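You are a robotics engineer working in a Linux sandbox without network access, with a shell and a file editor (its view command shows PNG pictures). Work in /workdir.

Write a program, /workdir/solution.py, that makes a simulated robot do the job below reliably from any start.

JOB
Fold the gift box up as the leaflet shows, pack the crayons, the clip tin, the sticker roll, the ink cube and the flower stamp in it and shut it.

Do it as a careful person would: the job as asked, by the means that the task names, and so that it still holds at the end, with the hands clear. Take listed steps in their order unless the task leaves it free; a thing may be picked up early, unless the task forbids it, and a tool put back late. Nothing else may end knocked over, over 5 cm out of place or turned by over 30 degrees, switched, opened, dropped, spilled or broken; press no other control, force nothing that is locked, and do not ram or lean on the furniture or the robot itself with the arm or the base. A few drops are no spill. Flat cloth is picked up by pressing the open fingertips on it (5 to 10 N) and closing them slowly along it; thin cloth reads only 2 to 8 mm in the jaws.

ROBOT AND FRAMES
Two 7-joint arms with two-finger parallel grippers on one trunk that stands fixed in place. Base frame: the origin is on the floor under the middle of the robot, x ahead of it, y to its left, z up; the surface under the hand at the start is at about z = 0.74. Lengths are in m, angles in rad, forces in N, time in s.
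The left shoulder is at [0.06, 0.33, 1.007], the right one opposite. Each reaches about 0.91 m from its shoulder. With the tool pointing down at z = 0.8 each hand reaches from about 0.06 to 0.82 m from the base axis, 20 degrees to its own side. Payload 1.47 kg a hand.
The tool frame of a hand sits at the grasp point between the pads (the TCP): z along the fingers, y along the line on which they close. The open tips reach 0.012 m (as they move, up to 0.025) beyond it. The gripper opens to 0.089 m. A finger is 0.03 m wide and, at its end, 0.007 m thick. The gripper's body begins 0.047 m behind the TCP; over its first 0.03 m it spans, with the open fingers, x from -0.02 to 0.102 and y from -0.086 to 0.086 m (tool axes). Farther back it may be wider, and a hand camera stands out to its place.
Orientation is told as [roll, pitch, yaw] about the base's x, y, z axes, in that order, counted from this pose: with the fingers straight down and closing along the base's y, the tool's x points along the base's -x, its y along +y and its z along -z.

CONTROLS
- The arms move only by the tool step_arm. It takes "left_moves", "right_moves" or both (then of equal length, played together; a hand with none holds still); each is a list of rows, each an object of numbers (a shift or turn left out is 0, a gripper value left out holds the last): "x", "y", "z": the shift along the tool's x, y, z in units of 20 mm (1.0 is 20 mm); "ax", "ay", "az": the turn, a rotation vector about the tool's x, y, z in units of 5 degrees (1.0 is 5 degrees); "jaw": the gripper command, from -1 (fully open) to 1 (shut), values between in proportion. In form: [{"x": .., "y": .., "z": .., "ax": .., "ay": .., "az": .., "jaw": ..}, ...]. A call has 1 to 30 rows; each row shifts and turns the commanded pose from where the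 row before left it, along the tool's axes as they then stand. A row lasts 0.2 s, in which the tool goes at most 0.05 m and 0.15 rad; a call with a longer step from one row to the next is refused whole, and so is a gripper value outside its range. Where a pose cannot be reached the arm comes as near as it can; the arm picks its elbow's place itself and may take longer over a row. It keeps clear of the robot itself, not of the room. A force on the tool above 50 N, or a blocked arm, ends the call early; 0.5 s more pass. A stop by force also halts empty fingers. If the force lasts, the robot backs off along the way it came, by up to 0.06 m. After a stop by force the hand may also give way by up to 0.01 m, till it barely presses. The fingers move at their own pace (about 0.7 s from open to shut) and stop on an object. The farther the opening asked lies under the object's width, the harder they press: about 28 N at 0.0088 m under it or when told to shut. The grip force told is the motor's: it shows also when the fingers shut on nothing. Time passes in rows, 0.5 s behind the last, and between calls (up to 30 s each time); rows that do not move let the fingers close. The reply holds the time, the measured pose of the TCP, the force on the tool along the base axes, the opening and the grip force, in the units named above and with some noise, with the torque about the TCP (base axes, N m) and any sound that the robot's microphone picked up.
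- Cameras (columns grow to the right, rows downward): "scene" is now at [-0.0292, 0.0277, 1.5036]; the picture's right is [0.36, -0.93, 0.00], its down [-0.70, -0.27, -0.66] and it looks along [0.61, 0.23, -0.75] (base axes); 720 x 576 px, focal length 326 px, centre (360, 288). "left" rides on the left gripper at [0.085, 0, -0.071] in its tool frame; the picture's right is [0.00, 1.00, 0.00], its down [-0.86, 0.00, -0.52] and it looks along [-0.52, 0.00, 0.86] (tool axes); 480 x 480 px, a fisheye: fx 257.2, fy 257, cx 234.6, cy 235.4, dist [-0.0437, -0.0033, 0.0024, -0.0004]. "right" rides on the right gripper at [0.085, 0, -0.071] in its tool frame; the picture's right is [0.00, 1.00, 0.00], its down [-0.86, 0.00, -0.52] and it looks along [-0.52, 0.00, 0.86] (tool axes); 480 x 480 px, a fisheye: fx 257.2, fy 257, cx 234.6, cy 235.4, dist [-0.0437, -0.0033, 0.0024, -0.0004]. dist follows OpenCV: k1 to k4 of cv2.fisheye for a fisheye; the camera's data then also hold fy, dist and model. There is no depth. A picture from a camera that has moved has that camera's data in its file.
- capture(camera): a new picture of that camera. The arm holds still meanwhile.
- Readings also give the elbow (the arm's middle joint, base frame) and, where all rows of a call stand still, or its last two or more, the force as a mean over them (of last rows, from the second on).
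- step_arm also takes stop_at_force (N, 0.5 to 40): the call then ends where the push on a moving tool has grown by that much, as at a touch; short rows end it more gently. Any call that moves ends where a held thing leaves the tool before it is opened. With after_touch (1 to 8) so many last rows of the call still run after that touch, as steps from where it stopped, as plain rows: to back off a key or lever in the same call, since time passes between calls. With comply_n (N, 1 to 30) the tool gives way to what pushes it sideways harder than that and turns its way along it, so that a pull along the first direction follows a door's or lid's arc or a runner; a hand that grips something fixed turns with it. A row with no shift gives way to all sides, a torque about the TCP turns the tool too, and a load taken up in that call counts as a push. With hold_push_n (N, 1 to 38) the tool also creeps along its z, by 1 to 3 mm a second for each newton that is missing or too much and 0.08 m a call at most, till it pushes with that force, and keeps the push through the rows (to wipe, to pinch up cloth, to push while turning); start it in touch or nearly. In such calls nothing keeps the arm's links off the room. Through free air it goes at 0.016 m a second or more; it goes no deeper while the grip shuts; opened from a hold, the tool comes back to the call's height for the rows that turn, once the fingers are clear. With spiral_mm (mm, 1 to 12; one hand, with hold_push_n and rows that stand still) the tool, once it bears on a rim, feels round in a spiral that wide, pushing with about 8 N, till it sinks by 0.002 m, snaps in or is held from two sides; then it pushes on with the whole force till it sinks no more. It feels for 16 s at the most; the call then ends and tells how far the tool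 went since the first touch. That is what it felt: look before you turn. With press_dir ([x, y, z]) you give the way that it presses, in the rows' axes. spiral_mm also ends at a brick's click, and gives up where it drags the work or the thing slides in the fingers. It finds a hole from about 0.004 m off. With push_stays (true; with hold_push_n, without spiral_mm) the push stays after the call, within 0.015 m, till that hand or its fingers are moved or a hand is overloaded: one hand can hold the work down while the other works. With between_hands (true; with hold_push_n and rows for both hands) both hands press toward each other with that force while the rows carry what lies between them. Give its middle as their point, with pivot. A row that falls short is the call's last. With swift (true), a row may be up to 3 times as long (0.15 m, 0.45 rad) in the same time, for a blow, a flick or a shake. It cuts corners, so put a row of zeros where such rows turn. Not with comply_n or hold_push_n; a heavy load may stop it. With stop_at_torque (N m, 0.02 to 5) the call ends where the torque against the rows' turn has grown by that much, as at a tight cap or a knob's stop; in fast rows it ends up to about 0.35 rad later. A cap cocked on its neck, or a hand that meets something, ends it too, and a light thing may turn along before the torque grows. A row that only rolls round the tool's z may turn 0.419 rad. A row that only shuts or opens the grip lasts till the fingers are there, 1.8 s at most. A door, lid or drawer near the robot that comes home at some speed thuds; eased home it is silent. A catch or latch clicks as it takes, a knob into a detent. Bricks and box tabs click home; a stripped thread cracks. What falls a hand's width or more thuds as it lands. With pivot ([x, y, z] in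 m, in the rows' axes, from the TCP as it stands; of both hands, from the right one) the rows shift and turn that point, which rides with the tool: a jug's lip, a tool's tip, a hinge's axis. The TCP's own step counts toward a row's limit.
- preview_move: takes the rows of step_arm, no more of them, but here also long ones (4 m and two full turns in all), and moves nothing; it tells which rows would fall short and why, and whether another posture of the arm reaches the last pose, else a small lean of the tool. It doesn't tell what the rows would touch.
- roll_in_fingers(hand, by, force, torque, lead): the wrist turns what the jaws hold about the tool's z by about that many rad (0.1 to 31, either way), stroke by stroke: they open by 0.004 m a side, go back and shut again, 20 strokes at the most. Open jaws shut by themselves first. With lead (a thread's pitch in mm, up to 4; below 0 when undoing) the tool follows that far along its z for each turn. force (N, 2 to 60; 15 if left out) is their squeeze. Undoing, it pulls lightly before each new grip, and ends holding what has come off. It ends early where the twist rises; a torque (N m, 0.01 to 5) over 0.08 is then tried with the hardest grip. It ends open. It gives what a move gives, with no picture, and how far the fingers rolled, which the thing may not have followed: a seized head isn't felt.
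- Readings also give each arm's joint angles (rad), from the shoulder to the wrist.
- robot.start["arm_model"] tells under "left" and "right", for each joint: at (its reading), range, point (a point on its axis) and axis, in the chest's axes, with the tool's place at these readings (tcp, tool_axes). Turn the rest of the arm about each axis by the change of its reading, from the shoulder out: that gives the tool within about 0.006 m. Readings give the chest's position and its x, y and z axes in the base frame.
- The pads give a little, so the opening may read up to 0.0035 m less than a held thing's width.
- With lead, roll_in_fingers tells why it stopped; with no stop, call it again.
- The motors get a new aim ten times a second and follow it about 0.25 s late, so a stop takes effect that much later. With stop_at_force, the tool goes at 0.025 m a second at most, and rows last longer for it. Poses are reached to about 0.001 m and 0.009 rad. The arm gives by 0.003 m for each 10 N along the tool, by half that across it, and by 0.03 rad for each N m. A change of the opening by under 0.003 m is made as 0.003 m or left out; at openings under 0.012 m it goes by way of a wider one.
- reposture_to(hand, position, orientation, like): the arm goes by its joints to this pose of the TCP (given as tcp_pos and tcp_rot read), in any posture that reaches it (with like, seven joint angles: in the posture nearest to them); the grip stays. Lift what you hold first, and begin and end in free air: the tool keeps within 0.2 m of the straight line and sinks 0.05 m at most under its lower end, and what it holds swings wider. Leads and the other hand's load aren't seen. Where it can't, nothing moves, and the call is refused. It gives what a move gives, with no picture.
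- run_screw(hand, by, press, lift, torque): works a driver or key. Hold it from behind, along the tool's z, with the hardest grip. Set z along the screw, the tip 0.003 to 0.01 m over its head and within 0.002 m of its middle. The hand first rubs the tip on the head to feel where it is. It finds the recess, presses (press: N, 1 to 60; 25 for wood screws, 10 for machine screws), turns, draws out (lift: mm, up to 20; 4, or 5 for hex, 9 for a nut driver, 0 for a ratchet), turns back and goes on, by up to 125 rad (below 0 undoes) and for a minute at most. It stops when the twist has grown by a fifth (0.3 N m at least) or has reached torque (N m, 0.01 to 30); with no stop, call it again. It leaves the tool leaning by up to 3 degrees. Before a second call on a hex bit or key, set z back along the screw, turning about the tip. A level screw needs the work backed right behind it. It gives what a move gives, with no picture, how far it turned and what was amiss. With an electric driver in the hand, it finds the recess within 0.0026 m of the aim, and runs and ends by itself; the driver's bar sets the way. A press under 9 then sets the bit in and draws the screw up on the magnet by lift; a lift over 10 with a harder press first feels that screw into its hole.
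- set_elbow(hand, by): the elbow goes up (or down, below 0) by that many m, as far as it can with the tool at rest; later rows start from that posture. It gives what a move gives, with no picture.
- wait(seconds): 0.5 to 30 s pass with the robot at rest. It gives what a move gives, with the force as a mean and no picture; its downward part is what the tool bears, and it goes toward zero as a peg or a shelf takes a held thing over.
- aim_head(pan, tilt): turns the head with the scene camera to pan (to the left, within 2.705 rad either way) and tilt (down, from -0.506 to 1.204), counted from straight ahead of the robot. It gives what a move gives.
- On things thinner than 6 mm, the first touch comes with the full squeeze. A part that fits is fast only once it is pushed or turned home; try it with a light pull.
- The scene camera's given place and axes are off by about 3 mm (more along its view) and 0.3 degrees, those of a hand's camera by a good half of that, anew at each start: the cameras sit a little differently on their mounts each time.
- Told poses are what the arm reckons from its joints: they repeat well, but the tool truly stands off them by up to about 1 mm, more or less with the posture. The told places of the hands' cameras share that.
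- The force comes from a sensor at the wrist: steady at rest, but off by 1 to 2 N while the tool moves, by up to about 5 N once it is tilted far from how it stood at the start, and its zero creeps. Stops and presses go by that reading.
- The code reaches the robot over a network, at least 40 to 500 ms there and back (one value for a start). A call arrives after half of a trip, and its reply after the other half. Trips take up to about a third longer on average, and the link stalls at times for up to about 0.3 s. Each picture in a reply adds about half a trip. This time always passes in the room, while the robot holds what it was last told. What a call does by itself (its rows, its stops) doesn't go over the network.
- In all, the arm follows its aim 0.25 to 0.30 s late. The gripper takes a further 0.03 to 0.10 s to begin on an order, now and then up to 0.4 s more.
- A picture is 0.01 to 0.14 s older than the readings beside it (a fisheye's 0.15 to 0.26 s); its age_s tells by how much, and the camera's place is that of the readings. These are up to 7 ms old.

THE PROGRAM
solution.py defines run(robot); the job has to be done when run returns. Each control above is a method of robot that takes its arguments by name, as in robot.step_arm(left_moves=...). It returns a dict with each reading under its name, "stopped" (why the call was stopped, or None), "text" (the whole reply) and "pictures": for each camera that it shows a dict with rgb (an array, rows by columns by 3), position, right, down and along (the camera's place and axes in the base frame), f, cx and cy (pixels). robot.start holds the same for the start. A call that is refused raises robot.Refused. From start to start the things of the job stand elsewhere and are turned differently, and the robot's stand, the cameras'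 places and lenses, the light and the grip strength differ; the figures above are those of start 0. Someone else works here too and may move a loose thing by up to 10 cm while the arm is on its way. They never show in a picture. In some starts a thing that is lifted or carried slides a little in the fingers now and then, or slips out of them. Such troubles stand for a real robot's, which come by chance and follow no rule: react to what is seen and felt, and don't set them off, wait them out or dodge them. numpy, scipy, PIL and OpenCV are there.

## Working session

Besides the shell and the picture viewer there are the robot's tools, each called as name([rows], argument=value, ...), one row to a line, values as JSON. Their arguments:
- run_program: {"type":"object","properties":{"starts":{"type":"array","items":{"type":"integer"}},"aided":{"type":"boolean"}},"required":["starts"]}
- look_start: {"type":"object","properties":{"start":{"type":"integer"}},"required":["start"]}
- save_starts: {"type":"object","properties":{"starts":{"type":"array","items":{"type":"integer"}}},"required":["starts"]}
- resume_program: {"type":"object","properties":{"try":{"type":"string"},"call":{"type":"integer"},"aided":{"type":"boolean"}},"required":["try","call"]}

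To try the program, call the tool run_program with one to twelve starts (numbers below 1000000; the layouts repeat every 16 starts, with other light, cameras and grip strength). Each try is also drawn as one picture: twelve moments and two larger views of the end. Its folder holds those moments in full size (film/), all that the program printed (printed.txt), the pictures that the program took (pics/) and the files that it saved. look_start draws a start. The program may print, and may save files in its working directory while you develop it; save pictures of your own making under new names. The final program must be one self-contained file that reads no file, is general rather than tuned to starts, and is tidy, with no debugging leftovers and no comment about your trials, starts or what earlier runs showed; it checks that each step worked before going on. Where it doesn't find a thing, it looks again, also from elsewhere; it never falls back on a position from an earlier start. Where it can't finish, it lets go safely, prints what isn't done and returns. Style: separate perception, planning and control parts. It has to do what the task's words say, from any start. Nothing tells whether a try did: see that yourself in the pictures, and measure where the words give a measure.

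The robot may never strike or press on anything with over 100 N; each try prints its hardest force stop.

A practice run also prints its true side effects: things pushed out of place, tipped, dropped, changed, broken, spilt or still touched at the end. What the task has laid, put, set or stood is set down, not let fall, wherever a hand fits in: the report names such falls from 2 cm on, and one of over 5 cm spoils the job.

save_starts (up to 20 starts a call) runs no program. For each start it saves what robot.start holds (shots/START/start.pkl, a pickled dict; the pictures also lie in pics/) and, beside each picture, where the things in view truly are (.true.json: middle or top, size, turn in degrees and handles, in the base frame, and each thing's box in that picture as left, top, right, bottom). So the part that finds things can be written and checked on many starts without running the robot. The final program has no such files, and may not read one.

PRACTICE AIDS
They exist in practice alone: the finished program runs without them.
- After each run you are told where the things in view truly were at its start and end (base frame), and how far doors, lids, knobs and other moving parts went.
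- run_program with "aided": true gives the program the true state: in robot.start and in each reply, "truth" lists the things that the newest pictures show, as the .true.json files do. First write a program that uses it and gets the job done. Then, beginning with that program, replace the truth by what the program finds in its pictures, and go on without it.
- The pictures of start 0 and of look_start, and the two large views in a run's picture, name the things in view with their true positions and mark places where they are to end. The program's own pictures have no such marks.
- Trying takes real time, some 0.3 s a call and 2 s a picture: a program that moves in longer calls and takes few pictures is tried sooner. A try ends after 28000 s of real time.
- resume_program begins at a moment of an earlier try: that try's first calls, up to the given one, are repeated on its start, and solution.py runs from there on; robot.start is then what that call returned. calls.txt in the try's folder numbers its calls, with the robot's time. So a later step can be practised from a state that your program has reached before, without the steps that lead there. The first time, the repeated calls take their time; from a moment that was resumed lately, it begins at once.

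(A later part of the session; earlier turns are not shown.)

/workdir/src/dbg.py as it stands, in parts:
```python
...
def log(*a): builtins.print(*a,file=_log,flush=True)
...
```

```bash
cd /workdir; cat > pk.sh <<'E'
#!/bin/bash
# pk.sh run-glob : short log of the packing
for d in /workdir/runs/$1; do echo "=== $(basename $d)"; sed -n '/STEP 7/,$p' $d/log.txt | egrep "STEP|TRI|OVER|MOVED|TROUBLE|END|!!|LOOK|HELD${2:+|$2}" | grep -v "as much as was asked" | sed -E 's/ +/ /g; s/\[ /[/g; s/== STEP [0-9]+ //; s/ from call//' | uniq | cut -c1-130 | awk '/^ (OVER|HELD|MOVED)/{printf "%s;",$0; next}{printf "\n%s",$0}'; echo; grep -A30 Traceback $d/printed.txt | tail -5; done
E
chmod +x pk.sh; ./pk.sh '068*' PLAN
```

```text
=== 068_start66

pack the crayons 166 t=423
 TRI [[5.4], []] none 0.0s
 TRI [[5.4], [], []] none 0.0s
 TRI [[2.4], [1.9]] none 0.0s
 TRI [[2.4], [1.9], [4.0]] crayons [26. -75.2 34.2] mis 0.48 err [-0.5 -2. -0.8] yaw 4 tilt 50/48 0.7s
 PLAN [27.4 -72.8 31.5] [-25. 0.6 -88. ] 48 [25. -43. 23.2] [0. -0. -90.] 44 0.0s OVER 0.6; OVER 1.4; HELD [1. -0. -6.] tilt 24; MOVED crayons [445. 69. 26. 98. 24.] [447. 65. 12. 100. 0.];
 TRI [[0.6], [0.6]] crayons [24.3 -46.3 12.4] mis 0.74 err [-1. -0.5 0.4] yaw -0 tilt 0/0 0.0s
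pack the clip tin 197 t=482
 TRI [[0.2], [0.1]] clip tin [74.6 -286.6 12.4] mis 0.19 err [-0.4 -0.5 -0.6] yaw 0 tilt 0/0 0.0s
 PLAN [74.6 -286.6 9.4] [0. -0. -75.7] 64 [23. 25. 8.8] [0. -0. -90.] 52 0.1s OVER -0.7; OVER -0.6; HELD [-0. -1. -6.] tilt 0; HELD [-0. -0. -5.] tilt 0; HELD [0. -1. -5.] tilt 0;
 TRI [[0.2], [0.1]] clip tin [23.2 25.2 12.4] mis 0.41 err [1. -0.4 0.4] yaw 0 tilt 0/0 0.0s
pack the sticker roll 218 t=517
 TRI [[0.1, 5.6], [0.1, 1.5]] sticker roll [-0.1 -196.6 12.9] mis 0.28 err [0.2 -0.5 -0.1] yaw 0 tilt 0/0 0.1s
 PLAN [-0.1 -196.6 9.4] [0. -0. -1.8] 58 [-29. 49. 8.8] [0. -0. 0.] 46 0.1s OVER -0.4; OVER -0.3; HELD [-0. 0. -6.] tilt 0; HELD [0. 0. -6.] tilt 0;
 TRI [[0.2], [0.1]] sticker roll [-28.2 48.4 13. ] mis 0.24 err [0.8 -0.1 1. ] yaw 0 tilt 0/0 0.0s
pack the ink cube 239 t=554
 TRI [[0.4], [0.3]] ink cube [73.2 -193.7 12.9] mis 0.48 err [0.1 0.1 -0.1] yaw -1 tilt 0/0 0.0s
 PLAN [73.2 -193.7 9.4] [0. -0. -6.8] 52 [-29. -5. 8.8] [0. -0. 0.] 40 0.0s OVER -0.0; OVER 0.5; HELD [0. 0. -5.] tilt 0; HELD [0. -0. -6.] tilt 0;
 TRI [[0.3], [0.4]] ink cube [-29.4 -4.1 13. ] mis 0.38 err [0. 0.6 1. ] yaw 1 tilt 0/0 0.0s
pack the flower stamp 260 t=590
 TRI [[0.5], [0.4]] flower stamp [-0.3 -286. 13.4] mis 0.62 err [0.4 -0.3 -0.6] yaw -1 tilt 0/0 0.0s
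 PLAN [-0.3 -286. 9.4] [0. -0. -82.7] 50 [-29. -54. 8.9] [0. -0. -90.] 38 0.0s OVER -0.1; HELD [-0. -0. -6.] tilt 0; HELD [0. -0. -6.] tilt 0; HELD [-0. 0. -6.] tilt 0;
 TRI [[0.5], [0.6]] flower stamp [-29.3 -54.1 13.3] mis 0.73 err [-0.5 0.6 0.3] yaw -1 tilt 0/0 0.0s
shut the lid 281 t=626
== END calls 281 t=626
```

```bash
cd /workdir; head -34 runs/064_start71/log.txt | cut -c1-210; sed -n 175,500p src/p4_steps.py
```

```text
== STEP 0 lay the box out from call 0 t=0
#1 survey<lay_out |l 390.4,399.8,380.0 F 0.0,0.1,-0.1 o88.9 |r 389.8,-279.8,379.5 F -0.2,0.1,-0.1 o88.9 |  box 525,20 y-12 t0
#2 reposture<survey |  box 525,20 y-12 t0
#3 reposture<set_right_elbow |  box 525,20 y-12 t0
#4 survey<lay_out |  box 525,20 y-12 t0
  FIND crayons 0.76 [ 553. -237.   75.] err [7. 0.] -1 z [0.744, 0.762] tilt 0
  FIND clip tin 0.63 [ 412. -166.    0.] err [6. 0.] 0 z [0.744, 0.762] tilt 0
  FIND sticker roll 0.76 [ 470. -268.    0.] err [6. 0.] -5 z [0.744, 0.763] tilt 0
  FIND ink cube 0.83 [ 394. -255.   72.] err [ 4. -1.] -2 z [0.744, 0.763] tilt 0
  FIND flower stamp 0.77 [ 484. -178.   87.] err [4. 1.] -1 z [0.744, 0.764] tilt 0
#6 lay_out<f |l -0.1,113.3,74.8 F -0.1,-0.0,-0.1 o0.0 |r -0.1,-114.1,73.7 F -0.2,-1.4,0.2 o0.0 |  box -2,-2 y-0 t0
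#8 press<slide |l -0.3,114.2,6.1 F -0.3,0.0,-0.2 o0.0 |r 0.3,-114.2,6.8 F 0.6,-1.4,2.2 o0.0 |  box -2,-2 y-0 t0
#9 press<slide |l -0.3,114.3,4.4 F 2.4,-2.2,6.5 o0.0 |r 0.3,-114.2,5.8 F 1.6,0.7,15.1 o0.0 |  box -2,-2 y-0 t0
#10 slide<lay_out |l -18.4,128.3,4.8 F -1.0,0.2,1.5 o0.0 |r 0.3,-104.4,7.0 F -0.5,-1.5,3.8 o0.0 |  box -7,7 y2 t0
    !! stopped in row 4 (right hand): the force on the tool passed its limit at 50 N (the readings are from after the stop); the commanded pose is now the measured one
== TROUBLE lay the box out Failed('stopped in row 4 (right hand): the force on the tool passed its limit at 50 N (the readings are from after the stop); the commanded pose is now the measured one')
#11 let_go<withdraw |l -22.9,145.0,62.5 F -0.4,-0.2,-0.3 o12.0 |r 0.4,-104.7,6.8 F -0.1,-1.5,3.5 o0.0 |  box -7,7 y2 t0
#12 let_go<withdraw |r 5.4,-130.5,60.1 F 0.1,-1.2,0.5 o12.0 |  box -7,5 y2 t0
#13 withdraw<<module> |r 0.5,-150.3,198.9 F -0.1,-0.8,0.1 o88.9 |  box -7,5 y2 t0
#14 reposture<withdraw |  box -7,5 y2 t0
#15 withdraw<<module> |l -20.0,230.2,150.5 F -0.1,0.1,0.0 o12.0 |  box -7,5 y2 t0
#16 reposture<withdraw |  box -7,5 y2 t0
== STEP 0 lay the box out from call 16 t=34
#17 survey<lay_out |l 390.2,400.2,379.3 F -0.2,0.4,0.1 o88.9 |r 390.1,-279.6,380.0 F -0.1,0.1,-0.3 o88.9 |  box 521,29 y-9 t0
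#18 reposture<survey |  box 521,29 y-9 t0
#19 reposture<set_right_elbow |  box 521,29 y-9 t0
#20 survey<lay_out |  box 521,29 y-9 t0
  FIND crayons 0.76 [ 553. -237.   75.] err [7. 0.] -1 z [0.744, 0.762] tilt 0
  FIND clip tin 0.62 [ 412. -166.    0.] err [6. 0.] 0 z [0.744, 0.762] tilt 0
  FIND sticker roll 0.74 [ 470. -268.    0.] err [6. 0.] -5 z [0.744, 0.763] tilt 0
  FIND ink cube 0.83 [ 394. -255.   72.] err [ 4. -1.] -2 z [0.744, 0.763] tilt 0
  FIND flower stamp 0.76 [ 484. -178.   87.] err [4. 1.] -1 z [0.744, 0.764] tilt 0
#22 lay_out<f |l 0.1,114.0,75.4 F -0.2,-0.1,0.1 o0.0 |r 0.9,-114.2,73.9 F 0.1,-1.3,0.2 o0.0 |  box -2,-2 y-0 t0
#24 press<slide |l -0.2,114.4,6.0 F -0.2,0.1,0.0 o0.0 |r 0.8,-113.7,6.7 F -0.2,-0.9,2.4 o0.0 |  box -2,-2 y-0 t0
             + [scoop(a, 202) for a in (22, 29, 36, 43, 50)] + [scoop(50, 202, 45), scoop(50, 202, 15), pinched(50)],
             step=20, still=2)
    hands.expect_grip("left", 1.2, 6, "the left flap")
    hands.go(left=[pinched(a) for a in (55, 60, 65, 70, 65, 60, 55, 50)])
    hands.lift("right", by=vec(0, -25, 70))
    move = relative(goal, hands.place) + V * 11
    path = []
    for share in np.linspace(0, 1, 13)[1:]:
        angle, hinge = 50 + 45 * share, polar(RIGHT_HINGE, V, 50.3 - 50 * share, 2 * HALF_WIDTH)
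        pose = Pose(polar(hinge, V, angle, 18.8), ori(0, angle - 90))
        path.append(pose.swung(turn(Z, move[2] * share), 0).shifted(move * [share, share, 0]))
    hands.go(left=path)
    hands.place = goal
    tip = hands.aim("left").tip
    hands.go(left=[Pose(tip + V * 5, ori(0, -10)), Pose(tip + vec(0, 8, 5), ori(0, -20), 45), Pose(vec(0, 125, 75))],
             step=15)


def crease_sides(work):
    """Bend both side flaps off the table, so that a finger gets under them."""
    if work.unfolded(14, "right side"):
        pin(work.hands, "right", 116, 25, left=BESIDE_BLANK.shifted(Z * 48))
        crease_right(work.hands)
    else:
        pin(work.hands, "right", 116, 25, left=BESIDE_BLANK.shifted(vec(0, 15, 70)))
    crease_left(work.hands, work.goal)
    work.box.place = work.goal
    work.park_left()
    work.look([FROM_TOP, FROM_SIDE], {"left side": 46, "right side": 25})
    if work.unfolded(14, "left side", "right side"):
        raise Failed("the side flaps stay flat")


def fold_side(hands, hand, rest):
    """Push a side wall over as far as it goes, so that it springs back to upright."""
    out = V * SIDE[hand]
    hinge = out * HALF_WIDTH + Z * SKIN

    def finger(angle):
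        if angle < 60:
            edge = polar(hinge, out, angle, WALL, -SKIN)
            return edge + out * 4 - Z * min(edge[2] - 3, 11)
        return polar(hinge, out, angle, np.interp(angle, (100, 130), (33, 38)), -SKIN) + out * 4 - Z * 2.3

    pin(hands, OTHER[hand], 40, 15, **{hand: Pose(out * 160 + Z * 80, ori(0, -30 * SIDE[hand]), 0)})
    hands.go(**{hand: [Pose(out * 150 + Z * 45), Pose(finger(rest - 10) + out * 8)]}, ease=True)
    give = hands.give(hand)
    pushes = [(a, 2) for a in np.arange(rest, 136, 7)] + [(140, 6), (143, 10), (146, 14), (149, 18), (152, 20), (153, 21)]
    hands.go(**{hand: [Pose(finger(a) + give @ (polar(0, out, a, 0, push) - out * 3 * (a < 60))) for a, push in pushes]},
             still=6)
    hands.go(**{hand: [Pose(finger(140)), Pose(finger(95) + Z * 15), Pose(out * 125 + Z * 70)]})
    hands.lift(OTHER[hand], by=Z * 80)


def ears(*hands):
    return [f"{hand} {end} ear" for hand in hands for end in ("front", "back")]


def fold_sides(work):
    for hand in ("right", "left"):
        if work.unfolded(76, hand + " side"):
            fold_side(work.hands, hand, np.clip(work.box.angle(hand + " side"), 20, 45))
    work.park_left()
    work.look([FROM_TOP, FROM_SIDE], {"left side": 82, "right side": 82, **dict.fromkeys(ears(*SIDE), -31)})
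    if work.unfolded(76, "left side", "right side"):
        raise Failed("a side wall does not stay up")


def crimp_ear(hands, hand, end, gap):
    """Sweep an ear round with one finger and squeeze it against its wall, so that it stays square."""
    out, ahead = V * SIDE[hand], U * end
    hinge = out * HALF_WIDTH + ahead * EAR_HINGE

    def sweep(angle, opening=None, height=7):
        along, back = ahead * cosd(angle) - out * sind(angle), out * cosd(angle) + ahead * sind(angle)
        point = (hinge + along * np.interp(angle, (25, 80, 110, 160), (46, 33, 33, 38))
                 + back * (SKIN + 15.3 * abs(back[0])) + out * 8 * np.clip(3 * back @ out, 0, 1)
                 + Z * (height + np.interp(angle, (20, 70), (1.5, 3))))
        axes = ori(0, -SIDE[hand] * np.interp(angle, (20, 70), (10, 0)))
        return pad_at(point, axes, opening or np.interp(angle, (30, 80), (0, 44)), out)

    def squeeze(opening):
        return pad_at(hinge - ahead * 22 + out * SKIN + Z * 11, ori(), opening, -out)

    hands.go(**{hand: [sweep(-65, height=65), sweep(-65)]}, ease=True)
    hands.go(**{hand: [sweep(a) for a in (*range(-55, 16, 10), *range(25, 116, 15))]
                + [sweep(128, 36), squeeze(27), squeeze(gap)]}, step=25, still=2)
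    hands.go(**{hand: [squeeze(27), sweep(125), sweep(105), sweep(85), sweep(75, 44), sweep(75, 44, 70)]}, step=25)


def crimp_ears(work, hand):
    for name, end, gap in zip(ears(hand), (-1, 1), (17, 13)):
        if work.unfolded(77, name):
            crimp_ear(work.hands, hand, end, gap if work.box.angle(name) < 40 else gap - 3)


def fold_left_ears(work):
    hands = work.hands
    pin(hands, "right", 40, 15, left=Pose(vec(-60, 150, 90), ori(0, -10), 0))
    crimp_ears(work, "left")
    hands.lift("right", by=Z * 80)
    work.park_left([hands.aim("left").shifted(Z * 30), PARKED])
    work.look([FROM_TOP, FROM_SIDE], {"left side": 82, **dict.fromkeys(ears("left"), 86)})
    if work.unfolded(77, *ears("left")):
        raise Failed("a left ear does not stay in")


def hold_left_wall(work):
    hands, grip = work.hands, Pose(vec(10, HALF_WIDTH, 16), ori(180), 36)
    if hands.aim("left").tip[2] > 50:
        hands.go(left=[grip.shifted(vec(0, 50, 100)), grip.shifted(Z * 55)])
        hands.go(left=grip, ease=True)
        hands.go(left=[grip.opened(18), grip.opened(0)], still=2)
        work.box.folds["left side"] = 90
    hands.expect_grip("left", 1.2, 6, "the left wall")


def fold_right_ears(work):
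    hold_left_wall(work)
    work.look([FROM_SIDE])
    crimp_ears(work, "right")
    work.hands.go(right=work.hands.aim("right").shifted(Z * 30))
    work.look([FROM_FRONT, FROM_SIDE], {"right side": 82, **dict.fromkeys(ears("right"), 85)})
    if work.unfolded(77, *ears("right")):
        raise Failed("a right ear does not stay in")


# ---- Front wall ----

RIM_HINGE = FRONT_HINGE + Z * 43.2


def raise_front(hands):
    """Tip the box back to get a finger under the front panel, and push that upright."""
    def behind(edge, lean, overlap):
        axes = ori(90, 24, -lean)
        return Pose(edge + axes[:, 2] * overlap - axes[:, 1] * np.sign(axes[0, 1]) * 7.5, axes, 0)

    def edge(angle):
        return polar(FRONT_HINGE, -U, angle, 91.4, -SKIN)

    def tipped(pose, angle):
        return pose.swung(turn(V, angle), U * HALF_DEPTH)

    held, under = hands.aim("left"), behind(turn(V, 12) @ (edge(0) - U * HALF_DEPTH) + vec(HALF_DEPTH, 0, -5), 28, 16)
    hands.go(right=Pose(vec(20, -110, 170), ori(90), 0))
    hands.set_right_elbow(-0.5)
    hands.go(left=tipped(held, 12), right=under.shifted(vec(-22, 0, 45)))
    hands.go(right=[under.shifted(-U * 22), under], step=20, ease=True)
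    hands.go(left=[tipped(held, a) for a in (9, 6, 3, 0)] + [held.shifted(-Z * 1.5)],
             right=[behind(edge(a) + U * min(6, a / 10), np.interp(a, (45, 84), (28, 0)), np.interp(a, (45, 90), (16, 9)))
                    for a in (29, 30, 32, 35, 42, 49, 56, 63, 70, 77, 84, 90)], step=20, still=1)


def roll_over(hands):
    """Push the top of the front panel over the ears, then draw it down against the wall with the far finger."""
    def over(angle, opening=0):
        point = (polar(RIM_HINGE, -U, 90 + angle, np.interp(angle, (14, 48), (41, 33)), -SKIN)
                 + U * np.interp(angle, (0, 15, 70), (6, 10, 3)))
        return Pose(point - U * (opening / 2 + 7.5) + Z * 6.1 * min(1, angle / 40), ori(90, 24), opening)

    def astride(angle, along):
        hinge = polar(RIM_HINGE, -U, 90 + min(angle - 12, 98), 6.5)
        point, roll = polar(hinge, -U, 90 + angle, along, -SKIN), np.interp(angle, (90, 135), (24, 14))
        return pad_at(point + U + Z * 15 * sind(roll), ori(90, roll), point[0] + np.interp(angle, (105, 125), (79, 73)), -U)

    hands.go(right=[over(a) for a in (7, 14, 21, 28, 28, 38, 48, 58, 68)] + [over(72, 18), over(76, 35), over(84, 35)],
             step=15, still=1)
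    hands.go(right=[astride(*p) for p in ((95, 26), (105, 28), (115, 31), (125, 35), (135, 38), (145, 41), (152, 43))],
             step=15, still=1)
    hands.go(right=round_front_wall(6, 8, 31), step=5, swing=2.3)
    hands.go(right=[round_front_wall(*p) for p in ((5, 8, 26), (5, 8, 22), (6, 6, 19), (7, 4, 16), (8, 2, 13))])


def round_front_wall(height, pitch, opening):
    """The fingers on both sides of the doubled wall, the far one pressing at this height."""
    point = vec(opening - 72 - (43 - height) * sind(max(pitch, 0)), 0, height + 3.6)
    return pad_at(point, ori(90, 14, pitch), opening, -U)


def squeeze_front(hands):
    """Squeeze the doubled wall, rocking the hand, until it is so thin that its tabs stand over their slots."""
    for height, pitch in ((10, 1), (13, 3), (13, -1), (10, 3), (15, 1)):
        hands.go(right=round_front_wall(height, pitch, 10).opened(0), still=2)
        if hands.opening("right") < 9.9:
            break
    hands.expect_grip("right", 7, 14, "the doubled front wall")
    hands.bear("right", 8)


def latch_front(hands):
    """Press on the wall's top and ease the squeeze, until both tabs click into their slots."""
    def latched():
        return hands.clicks - clicks >= 2

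    clicks, loose, squeezed = hands.clicks, hands.aim("left").opened(30), round_front_wall(10, 0, 10)
    top = Pose(vec(-67, 58, 46.5 + tip_drop(ori(180, -30))), ori(180, -30), 0)
    squeeze_front(hands)
    hands.go(left=[loose, loose.shifted(Z * 60), top.shifted(vec(0, 15, 30))])
    for opening in (14, 18, 14, 24):
        hands.press(12, left=top)
        hands.go(right=squeezed.opened(opening), still=3)
        if latched():
            break
        hands.go(left=top.shifted(Z * 8), step=5)
        squeeze_front(hands)
    hands.bear("left", 8)
    hands.go(right=[squeezed.opened(30)] * 3 + [squeezed.opened(30).backed(65)])
    hands.lift("left", by=vec(0, 40, 60))
    if not latched():
        raise Failed("the tabs do not click into their slots")


def fold_front(work):
    hands = work.hands
    hold_left_wall(work)
    work.move_box(FRONT_STAGE)
    raise_front(hands)
    roll_over(hands)
    latch_front(hands)
    hands.go(left=PARKED._replace(axes=ori(200, -15)), right=FROM_SIDE)
    hands.reposture("left")
    work.box.folds.update({**dict.fromkeys(["left side", "right side", *ears(*SIDE)], 89), "rim": 85, "inner": 95})
    work.look([FROM_SIDE, FROM_TOP], {"front": 89})
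    if work.unfolded(84, "front"):
        raise Failed("the front wall does not stay up")


# ---- Back wall, wings and tuck ----

def hold_front_wall(hands):
    grip = Pose(vec(-68.35, 48, 19), ori(-90, -22), 40)
    hands.go(left=grip.backed(75), right=FROM_SIDE._replace(axes=ori(-90, 30)).shifted(U * 80))
    hands.go(left=grip, ease=True)
    hands.go(left=[grip.opened(22), grip.opened(0)], still=2)
    hands.expect_grip("left", 7, 13, "the front wall")


def raise_lid(hands):
    """Tip the box forward to get a finger under the right wing, and push the lid upright."""
    def under(corner, overlap):
        axes = ori(-90, 40)
        point = corner + axes[:, 2] * overlap / sind(40) - axes[:, 0] * np.sign(axes[1, 0]) * 15
        return pad_at(point, axes, OPEN, -U)

    def corner(angle):
        return polar(BACK_HINGE, U, angle, 125, -SKIN) - V * 122

    def tipped(pose, angle):
        return pose.swung(turn(V, -angle), -U * 73)

    grip, raised = hands.aim("left"), turn(V, -12) @ (corner(0) + U * 73) - vec(73, 0, 14)
    hands.go(left=tipped(grip, 12), right=under(raised, -15))
    hands.go(right=under(raised, 9), step=15, still=1)
    hands.go(left=[tipped(grip, a) for a in (9, 6, 3, 0)] + [grip.shifted(-Z * 1.5)],
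             right=[under(corner(a), np.interp(a, (24, 60), (10, 15)))
                    for a in (24, 25, 27, 31, 37, 44, 51, 58, 65, 72, 79, 85, 90)], step=20, still=1)


def wing_pose(hand, angle, opening=0, forward=0.0, outward=31):
    """Fingers on a wing of the upright lid, with the wing folded by `angle`."""
    side, swing = SIDE[hand], turn(Z, angle * SIDE[hand])
    point = LID_HINGE + V * side * LID_HALF_WIDTH + Z * 96 + swing @ (V * side * outward - U * forward)
    return Pose(point, swing @ ori(90 * side, -20 * side), opening)


def tuck_pose(hand, opening=0, back=90.0, lean=0.0):
    """Fingers on the tuck, with back wall and lid in line at the angle `back`."""
    hinge = polar(BACK_HINGE, U, back, WALL + LID_LENGTH) + V * 50 * SIDE[hand]
    return Pose(polar(hinge, U, 90 + lean, 12), turn(V, -lean) @ ori(-90 * SIDE[hand], -22 * SIDE[hand]), opening)


def take_tuck(hands, hand, via):
    hands.go(**{hand: via + [tuck_pose(hand, 50).backed(50)]})
    hands.go(**{hand: [tuck_pose(hand, opening) for opening in (50, 14, 0)]}, step=20, still=2)
    hands.expect_grip(hand, 1.2, 6, "the tuck")
    hands.bear(hand, 5)


def fold_wing(hands, hand):
    """Twist the pinched wing forward, then squeeze it against the lid so that it stays square."""
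    side = SIDE[hand]

    def astride(angle, opening=None):
        swing, half = turn(Z, (angle / 2 - 90) * side), 90 - angle / 2
        point = LID_HINGE + V * side * LID_HALF_WIDTH + Z * 94 + swing @ V * side * (14 - 25 * cosd(half))
        return Pose(point, swing @ ori(90, -20 * side), 50 * sind(half) + CARD * cosd(half) if opening is None else opening)

    hands.expect_grip(hand, 1.2, 6, f"the {hand} wing")
    hands.go(**{hand: [wing_pose(hand, a) for a in (*np.linspace(0, 125, 9)[1:], 125, *np.linspace(125, 70, 6))]}, still=1)
    loose, round_it = wing_pose(hand, 70, 26), astride(60, 76)
    hands.go(**{hand: [loose, loose.backed(42), loose.backed(42).shifted(V * side * 45),
                       round_it.shifted(vec(20, 62 * side, 40)), round_it.shifted(vec(40, 28 * side, 0))]})
    hands.go(**{hand: round_it}, step=20, still=1)
    hands.go(**{hand: [astride(a) for a in (65, 80, 95, 110, 125, 140, 152)] + [astride(170, 0)]}, step=15, still=3)
    hands.expect_grip(hand, 4.2, 10, f"the folded {hand} wing")
    hands.go(**{hand: [astride(140), astride(110), astride(85), astride(80, 60),
                       astride(80, 60).shifted(vec(0, 25 * side, 36))]}, step=20, still=1)


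def fold_lid(work):
    """Raise the back wall and fold wings and tuck, while one hand or the other holds the lid upright."""
    hands = work.hands
    hold_front_wall(hands)
    work.move_box(LID_STAGE)
    raise_lid(hands)
    hands.go(right=[wing_pose("right", 0, OPEN, 43), wing_pose("right", 0, 40, 18.6, 0), wing_pose("right", 0, 14, 5, 0),
                    wing_pose("right", 0, outward=0)], step=20, still=2)
    hands.expect_grip("right", 1.2, 6, "the lid")
    hands.bear("right", 5)
    loose = hands.pose("left").opened(36)
    take_tuck(hands, "left", [loose, loose.backed(75), Pose(vec(-40, 130, 210), ori(270, -22), 50)])
    hands.go(right=[wing_pose("right", 0, opening, outward=outward) for opening, outward in ((0, 0), (20, 0), (20, 31), (0, 31))],
             step=20, still=2)
    fold_wing(hands, "right")
    take_tuck(hands, "right", [Pose(vec(60, -115, 225), ori(90, 22), 50)])
    hands.go(left=[tuck_pose("left"), tuck_pose("left", 30), tuck_pose("left", 30).backed(50),
                   Pose(vec(50, 135, 250), ori(180, -20), 40), wing_pose("left", 0, 40).backed(60)])
    hands.go(left=[wing_pose("left", 0, opening) for opening in (40, 14, 0)], step=20, still=2)
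    fold_wing(hands, "left")
    hands.go(left=Pose(vec(-20, 240, 250), ori(160, -15), 26))
    hands.go(right=[tuck_pose("right", 0, 90 - 50 * share, 55 * share) for share in np.linspace(0.1, 1, 10)], still=1)
    hands.go(right=[tuck_pose("right", 0, 40 + 5 * share, 55 - 40 * share) for share in np.linspace(0.25, 1, 4)]
             + [tuck_pose("right", 30, 45, 15), tuck_pose("right", 30, 45, 15).backed(60)], still=1)
    work.look([FROM_SIDE, FROM_FRONT], {"back": 41, "tuck": 54, "left wing": 92, "right wing": 92})
    if work.unfolded(25, "back", "tuck") or work.unfolded(80, "left wing", "right wing"):
```

```bash
cd /workdir; ls; wc -l src/*.py; cat build.sh
```

```text
build.sh
core.py
e1.py
e10.py
e11.py
e12.py
e13.py
e14.py
e15.py
e16.py
e2.py
e3.py
e4.py
e5.py
e6.py
e7.py
e8.py
e9.py
kin.py
last.sh
lg.sh
lib0.py
mk.sh
pics
pk.sh
pr.sh
runs
shots
solution.py
src
src_c9
start0
steps.py
tmp
tools_sheet.py
  117 src/dbg.py
  266 src/p0_geometry.py
  380 src/p1_see.py
  195 src/p2_plan.py
  187 src/p3_hands.py
  501 src/p4_steps.py
  162 src/p5_pack.py
   42 src/p6_run.py
 1850 total
#!/bin/bash
# ./build.sh final | ./build.sh [truth=0/1] [stop_at] [resume glob]
cd /workdir; cat src/p[0-6]_*.py > solution.py
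if [ "$1" != final ]; then printf '\nUSE_TRUTH=%s; STOP_AT=%s; RESUME="%s"\n' "${1:-0}" "${2:-99}" "${3:-*}" >> solution.py; cat src/dbg.py >> solution.py; [ -f src/exp.py ] && cat src/exp.py >> solution.py; fi
python3 -m pyflakes solution.py 2>/dev/null | head; python3 -c "compile(open('/workdir/solution.py').read(),'s','exec')"
```

```bash
cd /workdir; cat src/p0_geometry.py src/p3_hands.py
```

```text
"""Fold the gift box, pack the five things in it and shut it.

Parts: geometry, perception, planning, control (the hands, then the steps of the job), run.
Lengths are in mm, angles in degrees, forces in N. The table frame is the base frame lifted to
the table top. The box frame lies under the middle of the box's floor, with u toward the lid,
v to the left and z up.
"""
import contextlib
import functools
import itertools
import re
from collections import namedtuple

import cv2
import numpy as np
from scipy import ndimage
from scipy.optimize import least_squares
from scipy.spatial.transform import Rotation

# ======================================================================================
# Geometry
# ======================================================================================

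U, V, Z = np.eye(3)
TABLE_TOP = np.array([0.0, 0.0, 740.0])
TOOL_DOWN = np.diag([-1.0, 1.0, -1.0])
SIDE = {"left": 1, "right": -1}
OTHER = {"left": "right", "right": "left"}
YAW_FROM = {"left": -35, "right": -315}

CARD = 2.8
SKIN = CARD / 2
HALF_DEPTH, HALF_WIDTH = 71.6, 91.6
WALL, EAR_HINGE = 42.9, 68.3
LID_LENGTH, LID_HALF_WIDTH = 132.5, 87.7
FRONT_HINGE = -U * HALF_DEPTH + Z * SKIN
BACK_HINGE = U * HALF_DEPTH + Z * SKIN


class Failed(Exception):
    """A step did not work."""


def vec(*values):
    return np.array(values, float)


def sind(angle):
    return np.sin(np.radians(angle))


def cosd(angle):
    return np.cos(np.radians(angle))


def wrap(angle, period=360):
    return (angle + period / 2) % period - period / 2


def turn(axis, angle):
    return Rotation.from_rotvec(axis * np.radians(angle)).as_matrix()


def ori(yaw=0.0, roll=0.0, pitch=0.0):
    """Tool axes: turned by yaw, then leaned; roll points the fingers to +v, pitch to -u."""
    return turn(V, pitch) @ turn(U, roll) @ turn(Z, yaw) @ TOOL_DOWN


def attitude(hand, axes):
    """The tool's lean about x and y, and its yaw as counted within that wrist's range."""
    axis = np.cross(-Z, axes[:, 2])
    lean = axis * np.degrees(np.arctan2(np.linalg.norm(axis), -axes[2, 2])) / max(np.linalg.norm(axis), 1e-12)
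    upright = turn(lean, -1) @ axes @ TOOL_DOWN
    yaw = np.degrees(np.arctan2(upright[1, 0], upright[0, 0]))
    return vec(*lean[:2], (yaw - YAW_FROM[hand]) % 360 + YAW_FROM[hand])


def polar(hinge, out, angle, along, off=0.0):
    """Point of a panel that lay toward `out` and is raised by `angle`, `off` from its middle."""
    return (hinge + (out * cosd(angle) + Z * sind(angle)) * along
            + (Z * cosd(angle) - out * sind(angle)) * off)


def placed(points, place):
    """Box-frame points in the table frame, for a box at (x, y, yaw) or an array of such."""
    x, y, yaw = (np.asarray(place, float)[..., i, None] for i in range(3))
    u, v, z = np.asarray(points, float).T
    c, s = cosd(yaw), sind(yaw)
    return np.stack([x + c * u - s * v, y + s * u + c * v, z + 0 * x], -1)


def relative(place, frame):
    """A table-frame (x, y, yaw) as seen from a box at `frame`."""
    return turn(Z, -frame[2]) @ (place - frame)


def near(place, other, shift, twist):
    return np.hypot(*(place - other)[:2]) < shift and abs(place[2] - other[2]) < twist


# A panel's corners are those of the flat blank; the edge from the last to the first is its hinge.
Panel = namedtuple("Panel", "parent out corners")


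def blank_panels():
    def across(*half):
        return [(u, -v) for u, v in half] + list(half[::-1])

    panels = {
        "floor": Panel(None, U, across((-71.6, 91.6), (71.6, 91.6))),
        "front": Panel("floor", -U, across((-71.6, 91.5), (-114.8, 91.5))),
        "rim": Panel("front", -U, across((-114.8, 88.3), (-121.3, 88.3))),
        "inner": Panel("rim", -U, across((-121.3, 88.3), (-163, 86), (-163, 66), (-166, 64),
                                         (-166, 35), (-163, 33))),
        "back": Panel("floor", U, across((71.6, 91.5), (114.5, 91.5))),
        "lid": Panel("back", U, across((114.5, 87.7), (243, 87.7), (247, 81))),
        "tuck": Panel("lid", U, across((247, 81), (282, 70))),
    }
    for hand, s in SIDE.items():
        for name, parent, out, corners in (
            (" side", "floor", V * s, [(-68.3, 91.6), (-68.3, 134.5), (68.3, 134.5), (68.3, 91.6)]),
            (" front ear", hand + " side", -U,
             [(-68.3, 94.5), (-124.5, 94.5), (-124.5, 122.5), (-103, 132.5), (-68.3, 132.5)]),
            (" back ear", hand + " side", U,
             [(68.3, 94.5), (118.5, 94.5), (118.5, 122.5), (98, 132.5), (68.3, 132.5)]),
            (" wing", "lid", V * s, [(120, 87.7), (126, 100), (139, 111), (158, 122), (226, 122), (238, 87.7)]),
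        ):
            panels[hand + name] = Panel(parent, out, [(u, v * s) for u, v in corners])
    return panels


PANELS = blank_panels()


def rim_points(name, spacing=5.0):
    """Points along a flat panel's edges, the outward direction at each, and which lie on a crease."""
    corners = np.c_[PANELS[name].corners, np.full(len(PANELS[name].corners), SKIN)]
    ends = np.roll(corners, -1, axis=0)
    sense = np.sign(np.cross(corners, ends)[:, 2].sum())
    points, outs = [], []
    for a, b in zip(corners, ends):
        length = np.linalg.norm(b - a)
        count = max(1, round(length / spacing))
        points += [a + (b - a) * (i + 0.5) / count for i in range(count)]
        outs += [np.cross(b - a, Z) * sense / length] * count
    points, creased = np.array(points), np.zeros(len(points), bool)
    for other, panel in PANELS.items():
        if name in (other, panel.parent):
            low, high = np.sort([panel.corners[0], panel.corners[-1]], axis=0)
            creased |= ((points[:, :2] > low - 0.5) & (points[:, :2] < high + 0.5)).all(1)
    return points, np.array(outs), creased


RIMS = {name: rim_points(name) for name in PANELS}


def panel_frames(folds):
    """(rotation, shift) that takes each panel from the flat blank to the box frame."""
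    frames = {"floor": (np.eye(3), np.zeros(3))}
    for name, panel in PANELS.items():
        if panel.parent:
            rotation, shift = frames[panel.parent]
            hinge = vec(*panel.corners[0], SKIN)
            fold = turn(np.cross(panel.out, Z), folds.get(name, 0.0))
            frames[name] = rotation @ fold, rotation @ (hinge - fold @ hinge) + shift
    return frames


class Box:
    """What is known of the box: its place (x, y, yaw), the angle of each fold, and how well seen."""

    def __init__(self, place, folds=()):
        self.place, self.folds, self.support = vec(*place), dict(folds), {}

    def angle(self, name):
        return self.folds.get(name, 0.0)

    def with_folds(self, folds):
        return Box(self.place, {**self.folds, **folds})

    def points(self, flat_points=None):
        """Table-frame places of points given per panel on the flat blank; by default all edges."""
        frames = panel_frames(self.folds)
        flat_points = flat_points or {name: rim[0] for name, rim in RIMS.items()}
        return placed(np.vstack([p @ frames[n][0].T + frames[n][1] for n, p in flat_points.items()]), self.place)


class Pose(namedtuple("Pose", "tip axes opening", defaults=(None, None))):
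    """The point midway between the fingertips, the tool's axes and the opening; None keeps the last."""

    def shifted(self, by):
        return self._replace(tip=self.tip + by)

    def backed(self, distance):
        return self.shifted(-self.axes[:, 2] * distance)

    def opened(self, opening):
        return self._replace(opening=opening)

    def swung(self, rotation, centre):
        return Pose(rotation @ (self.tip - centre) + centre, rotation @ self.axes, self.opening)

    def into(self, place):
        """This pose of the table frame as seen from a box at `place`."""
        return self.shifted(-vec(*place[:2], 0)).swung(turn(Z, -place[2]), 0)

    def out_of(self, place):
        return self.swung(turn(Z, place[2]), 0).shifted(vec(*place[:2], 0))


def pad_at(point, axes, opening, facing):
    """The pose that puts the tip of the pad which looks toward `facing` at `point`."""
    across = axes[:, 1] * (1 if axes[:, 1] @ facing < 0 else -1)
    return Pose(point - across * opening / 2, axes, opening)


def tip_drop(axes, opening=0.0):
    """How far the fingertips' lowest corner lies under their middle."""
    return abs(axes[2, 0]) * 15.6 + abs(axes[2, 1]) * (4.6 + opening / 2)


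# The things in packing order. `coloured` is how far the colour mostly reaches down from the top, and
# `symmetry` the turn after which a thing is the same to grip.
Thing = namedtuple("Thing", "length width height coloured round symmetry")
THINGS = {
    "crayons": Thing(70, 38, 18, 18, False, 180),
    "clip tin": Thing(46, 46, 18, 5, True, 15),
    "sticker roll": Thing(40, 40, 19, 19, True, 15),
    "ink cube": Thing(34, 34, 19, 9, False, 90),
    "flower stamp": Thing(32, 32, 20, 20, False, 90),
}
FLOOR = 3.5
RAYS = np.c_[cosd(np.arange(0, 360, 11.25)), sind(np.arange(0, 360, 11.25))]


class Lie(namedtuple("Lie", "name middle axes")):
    """How a thing lies: its middle, and its axes along its length, its width and toward its top."""

    def ring(self, depth=0.0, scale=1.0):
        """Points round the thing, `depth` under its top."""
        thing = THINGS[self.name]
        rays = RAYS if thing.round else RAYS / np.abs(RAYS).max(1, keepdims=True)
        points = np.c_[rays * [thing.length, thing.width] * scale / 2, np.full(len(rays), thing.height / 2 - depth)]
        return self.middle + points @ self.axes.T

    def points(self):
        return np.vstack([self.ring(), self.ring(THINGS[self.name].height), self.ring(scale=0.6)])

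    def tilt(self):
        return np.degrees(np.arccos(min(abs(self.axes[2, 2]), 1)))

    def moved(self, start, end):
        """Where the thing comes to lie when it is carried from one pose to another."""
        rotation = end.axes @ start.axes.T
        return Lie(self.name, end.tip + rotation @ (self.middle - start.tip), rotation @ self.axes)

    def into(self, place):
        return Lie(self.name, *Pose(self.middle, self.axes).into(place)[:2])

    def out_of(self, place):
        return Lie(self.name, *Pose(self.middle, self.axes).out_of(place)[:2])


def lying(name, point, yaw=0.0):
    """The thing flat on the tray or on the box's floor at this point."""
    return Lie(name, vec(*point[:2], FLOOR + THINGS[name].height / 2), turn(Z, yaw))

# ======================================================================================
# Control: the hands
# ======================================================================================

OPEN = 89.0
ROWS_PER_CALL = 30
JOINT_GIVE = np.diag([0.5, 0.9, 1.9, 1.0, 2.2, 1.4, 1.0])
TOOL_GIVE = np.diag([0.18, 0.18, 0.25])


def finger_length(opening):
    """From the TCP to the fingertips, which swing forward as the jaws shut."""
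    swing = np.linspace(48.7, 0, 50)
    gap = 2 * (9 + 35.465 * cosd(swing) - 42.039 * sind(swing))
    return np.interp(opening, gap, 35.465 * sind(swing) + 42.039 * cosd(swing)) - 30.039


def tcp(pose):
    return pose.backed(finger_length(pose.opening)).tip


def between(hand, a, b, share):
    x, y, yaw = attitude(hand, a.axes) * (1 - share) + attitude(hand, b.axes) * share
    return Pose(a.tip * (1 - share) + b.tip * share, turn(vec(x, y, 0), 1) @ ori(yaw),
                a.opening if a.opening == b.opening else a.opening * (1 - share) + b.opening * share)


def row(a, b):
    """The row of step_arm that leads from one pose to the next."""
    shift, swing = a.axes.T @ (tcp(b) - tcp(a)), Rotation.from_matrix(a.axes.T @ b.axes).as_rotvec()
    values = dict(zip(("x", "y", "z", "ax", "ay", "az"), np.r_[shift / 20, np.degrees(swing) / 5].round(6).tolist()))
    return values if a.opening == b.opening else {**values, "jaw": float(np.clip(1 - 2 * b.opening / OPEN, -1, 1))}


class Hands:
    """Both arms. Poses and forces are given in the frame at `place`, which is the box's once it is known."""

    def __init__(self, robot):
        self.robot, self.reading, self.model = robot, robot.start, robot.start.get("arm_model")
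        self.place, self.clicks, self.carrying = np.zeros(3), 0, False
        self.aims = {hand: self._measured(hand, self.opening(hand)) for hand in SIDE}

    def call(self, control, **arguments):
        reply = getattr(self.robot, control)(**arguments)
        self.clicks += sum(line.count("click") for line in re.findall(r"heard:.*", reply["text"]))
        if "left_tcp_pos" in reply:
            self.reading = reply
        return reply

    def picture(self, camera):
        return self.call("capture", camera=camera)["pictures"][camera]

    def _measured(self, hand, opening):
        axes = Rotation.from_euler("xyz", self.reading[hand + "_tcp_rot"]).as_matrix() @ TOOL_DOWN
        point = np.array(self.reading[hand + "_tcp_pos"]) * 1000 - TABLE_TOP
        return Pose(point + axes[:, 2] * finger_length(opening), axes, opening)

    def aim(self, hand):
        return self.aims[hand].into(self.place)

    def pose(self, hand):
        return self._measured(hand, self.aims[hand].opening).into(self.place)

    def force(self, hand):
        return turn(Z, -self.place[2]) @ self.reading[hand + "_ft_force"]

    def opening(self, hand):
        return self.reading[hand + "_opening"] * 1000

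    def give(self, hand):
        """How far the fingertips yield to a force, as a matrix in mm per N."""
        model, rotation, shift, joints = self.model[hand], np.eye(3), np.zeros(3), []
        changes = np.subtract(self.reading[hand + "_joint angles"], model["at"])
        for point, axis, change in zip(model["point"], model["axis"], changes):
            point, axis = rotation @ point + shift, rotation @ axis
            joints.append((point, axis))
            swing = turn(axis, np.degrees(change))
            rotation, shift = swing @ rotation, swing @ (shift - point) + point
        tool = rotation @ np.transpose(model["tool_axes"])
        tip = rotation @ model["tcp"] + shift + tool[:, 2] * finger_length(0) / 1000
        levers = np.transpose([np.cross(axis, tip - point) for point, axis in joints])
        frame = turn(Z, self.place[2])
        return frame.T @ (levers @ JOINT_GIVE @ levers.T + tool @ TOOL_GIVE @ tool.T) @ frame

    def _complete(self, hand, path, count, ease):
        """The path in the table frame, from the present aim on, with nothing left out."""
        poses = [self.aim(hand)]
        for pose in path + path[-1:] * (count - len(path)):
            poses.append(Pose(*(old if new is None else new for old, new in zip(poses[-1], pose))))
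        if ease:
            back = poses[-2].tip - poses[-1].tip
            poses[-1:-1] = [poses[-1].shifted(back * min(share, gap / max(np.linalg.norm(back), 1e-6)))
                            for gap, share in ((25, 0.6), (11, 0.35), (4, 0.15), (1.5, 0.05))]
        return [self.aims[hand]] + [pose.out_of(self.place) for pose in poses[1:]]

    def go(self, step=40, swing=8.0, still=0, ease=False, touch=None, **paths):
        """Move the named hands together, each through a pose or a list of poses.

        A row goes at most `step` mm and `swing` degrees; `still` rows of rest follow; `ease` slows
        down toward the end. With `touch` the move ends at that force; the result tells if it did.
        """
        paths = {hand: path if isinstance(path, list) else [path] for hand, path in paths.items()}
        count = max(map(len, paths.values()))
        paths = {hand: self._complete(hand, path, count, ease) for hand, path in paths.items()}
        frames = []
        for legs in zip(*(zip(path, path[1:]) for path in paths.values())):
            rows = 1
            for hand, (a, b) in zip(paths, legs):
                change = np.abs(attitude(hand, b.axes) - attitude(hand, a.axes))
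                angle = np.linalg.norm(change) + 0.3 * min(change[2], np.linalg.norm(change[:2]))
                rows = max(rows, int(np.ceil(max(np.linalg.norm(tcp(b) - tcp(a)) / step, angle / swing) - 1e-6)))
            frames += [{hand: between(hand, a, b, k / rows) for hand, (a, b) in zip(paths, legs)}
                       for k in range(1, rows + 1)]
        return self._play(frames + frames[-1:] * still, {"stop_at_force": touch} if touch else {})

    def _play(self, frames, options):
        while frames:
            batch = frames[:ROWS_PER_CALL]
            moves = {hand + "_moves": [row(a[hand], b[hand]) for a, b in zip([self.aims] + batch, batch)]
                     for hand in batch[0]}
            reply = self.call("step_arm", **moves, **options)
            stop, wanted = reply["stopped"] or "", dict(self.aims)
            done = int(re.search(r"row (\d+)", stop).group(1)) if re.search(r"row \d", stop) else len(batch)
            self.aims.update(batch[done - 1])
            if stop or "out of reach" in reply["text"]:
                self.aims = {hand: self._measured(hand, self.aims[hand].opening) for hand in SIDE}
            if "out of reach" in reply["text"]:
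                raise Failed("a pose is out of reach")
            if "as much as was asked" in stop:
                return True
            if stop and (self.carrying or "left the tool" not in stop):
                raise Failed(stop)
            frames = [{**wanted, **frame} for frame in frames[done - 1:]] if stop else frames[done:]
            if stop:
                self.aims = {hand: aim.opened(aim.opening + 1e-6) for hand, aim in self.aims.items()}
        return False

    def reposture(self, hand, joints=None):
        """In free air, go to the present aim by the joints; that also clears what error the rows have built up."""
        aim = self.aims[hand]
        with contextlib.suppress(self.robot.Refused):
            self.call("reposture_to", hand=hand, position=((tcp(aim) + TABLE_TOP) / 1000).tolist(),
                      orientation=Rotation.from_matrix(aim.axes @ TOOL_DOWN).as_euler("xyz").tolist(),
                      like=list(joints or self.reading[hand + "_joint angles"]))

    def set_right_elbow(self, outward=1.3):
        """Up and a little to one side, where the shoulder's joints are far from their ends."""
        aim = self.aims["right"]
        x, y, _ = aim.backed(WRIST_BACK).tip - SHOULDER["right"]
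        bearing = np.arctan2(y, x)
        roll = np.clip(bearing - np.pi - np.radians(attitude("right", aim.axes)[2]), -2.9, 2.9)
        self.reposture("right", [float(bearing) - outward, 0.5, outward, 2.1, -outward / 4, 0.9, float(roll)])

    def press(self, force, **poses):
        """Come down on these poses and press there."""
        self.go(**{hand: pose.shifted(Z) for hand, pose in poses.items()}, ease=True)
        self.go(**{hand: [pose, pose.shifted(-self.give(hand) @ Z * force)] for hand, pose in poses.items()},
                step=3, still=1)

    def bear(self, hand, force):
        """Add a downward push to what the hand holds."""
        self.go(**{hand: self.aim(hand).shifted(-self.give(hand) @ Z * force)}, step=3)

    def lift(self, *hands, by=Z * 70):
        """Take the push off first, so that nothing is dragged, and then rise."""
        self.go(**{hand: [Pose(self.pose(hand).tip + shift) for shift in (0, Z * 12, by)] for hand in hands}, step=25)

    def seek(self, hand, direction, force, zero):
        """Creep along `direction` until the hand pushes with this force; `zero` is the reading when free."""
        for _ in range(8):
            push = (zero - self.force(hand)) @ direction
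            if 0.7 * force - 0.3 < push < 1.1 * force + 1.5:
                return
            shift = self.give(hand) @ direction * (force - push) if push > 0.6 else direction * 1.2
            self.go(**{hand: self.aim(hand).shifted(shift)}, still=2)
        raise Failed(f"the {hand} hand feels nothing to push on")

    def expect_grip(self, hand, least, most, what):
        if not least <= self.opening(hand) <= most:
            raise Failed(f"the {hand} hand has not got hold of {what}")

    def let_go(self, hand):
        """Loosen the grip and draw the fingers back."""
        pose = self.pose(hand)
        loose = pose.opened(max(pose.opening, min(self.opening(hand) + 12, OPEN)))
        self.go(**{hand: [pose, loose, loose, loose.backed(np.clip(230 - pose.tip[2], 0, 60))]}, step=15)
```

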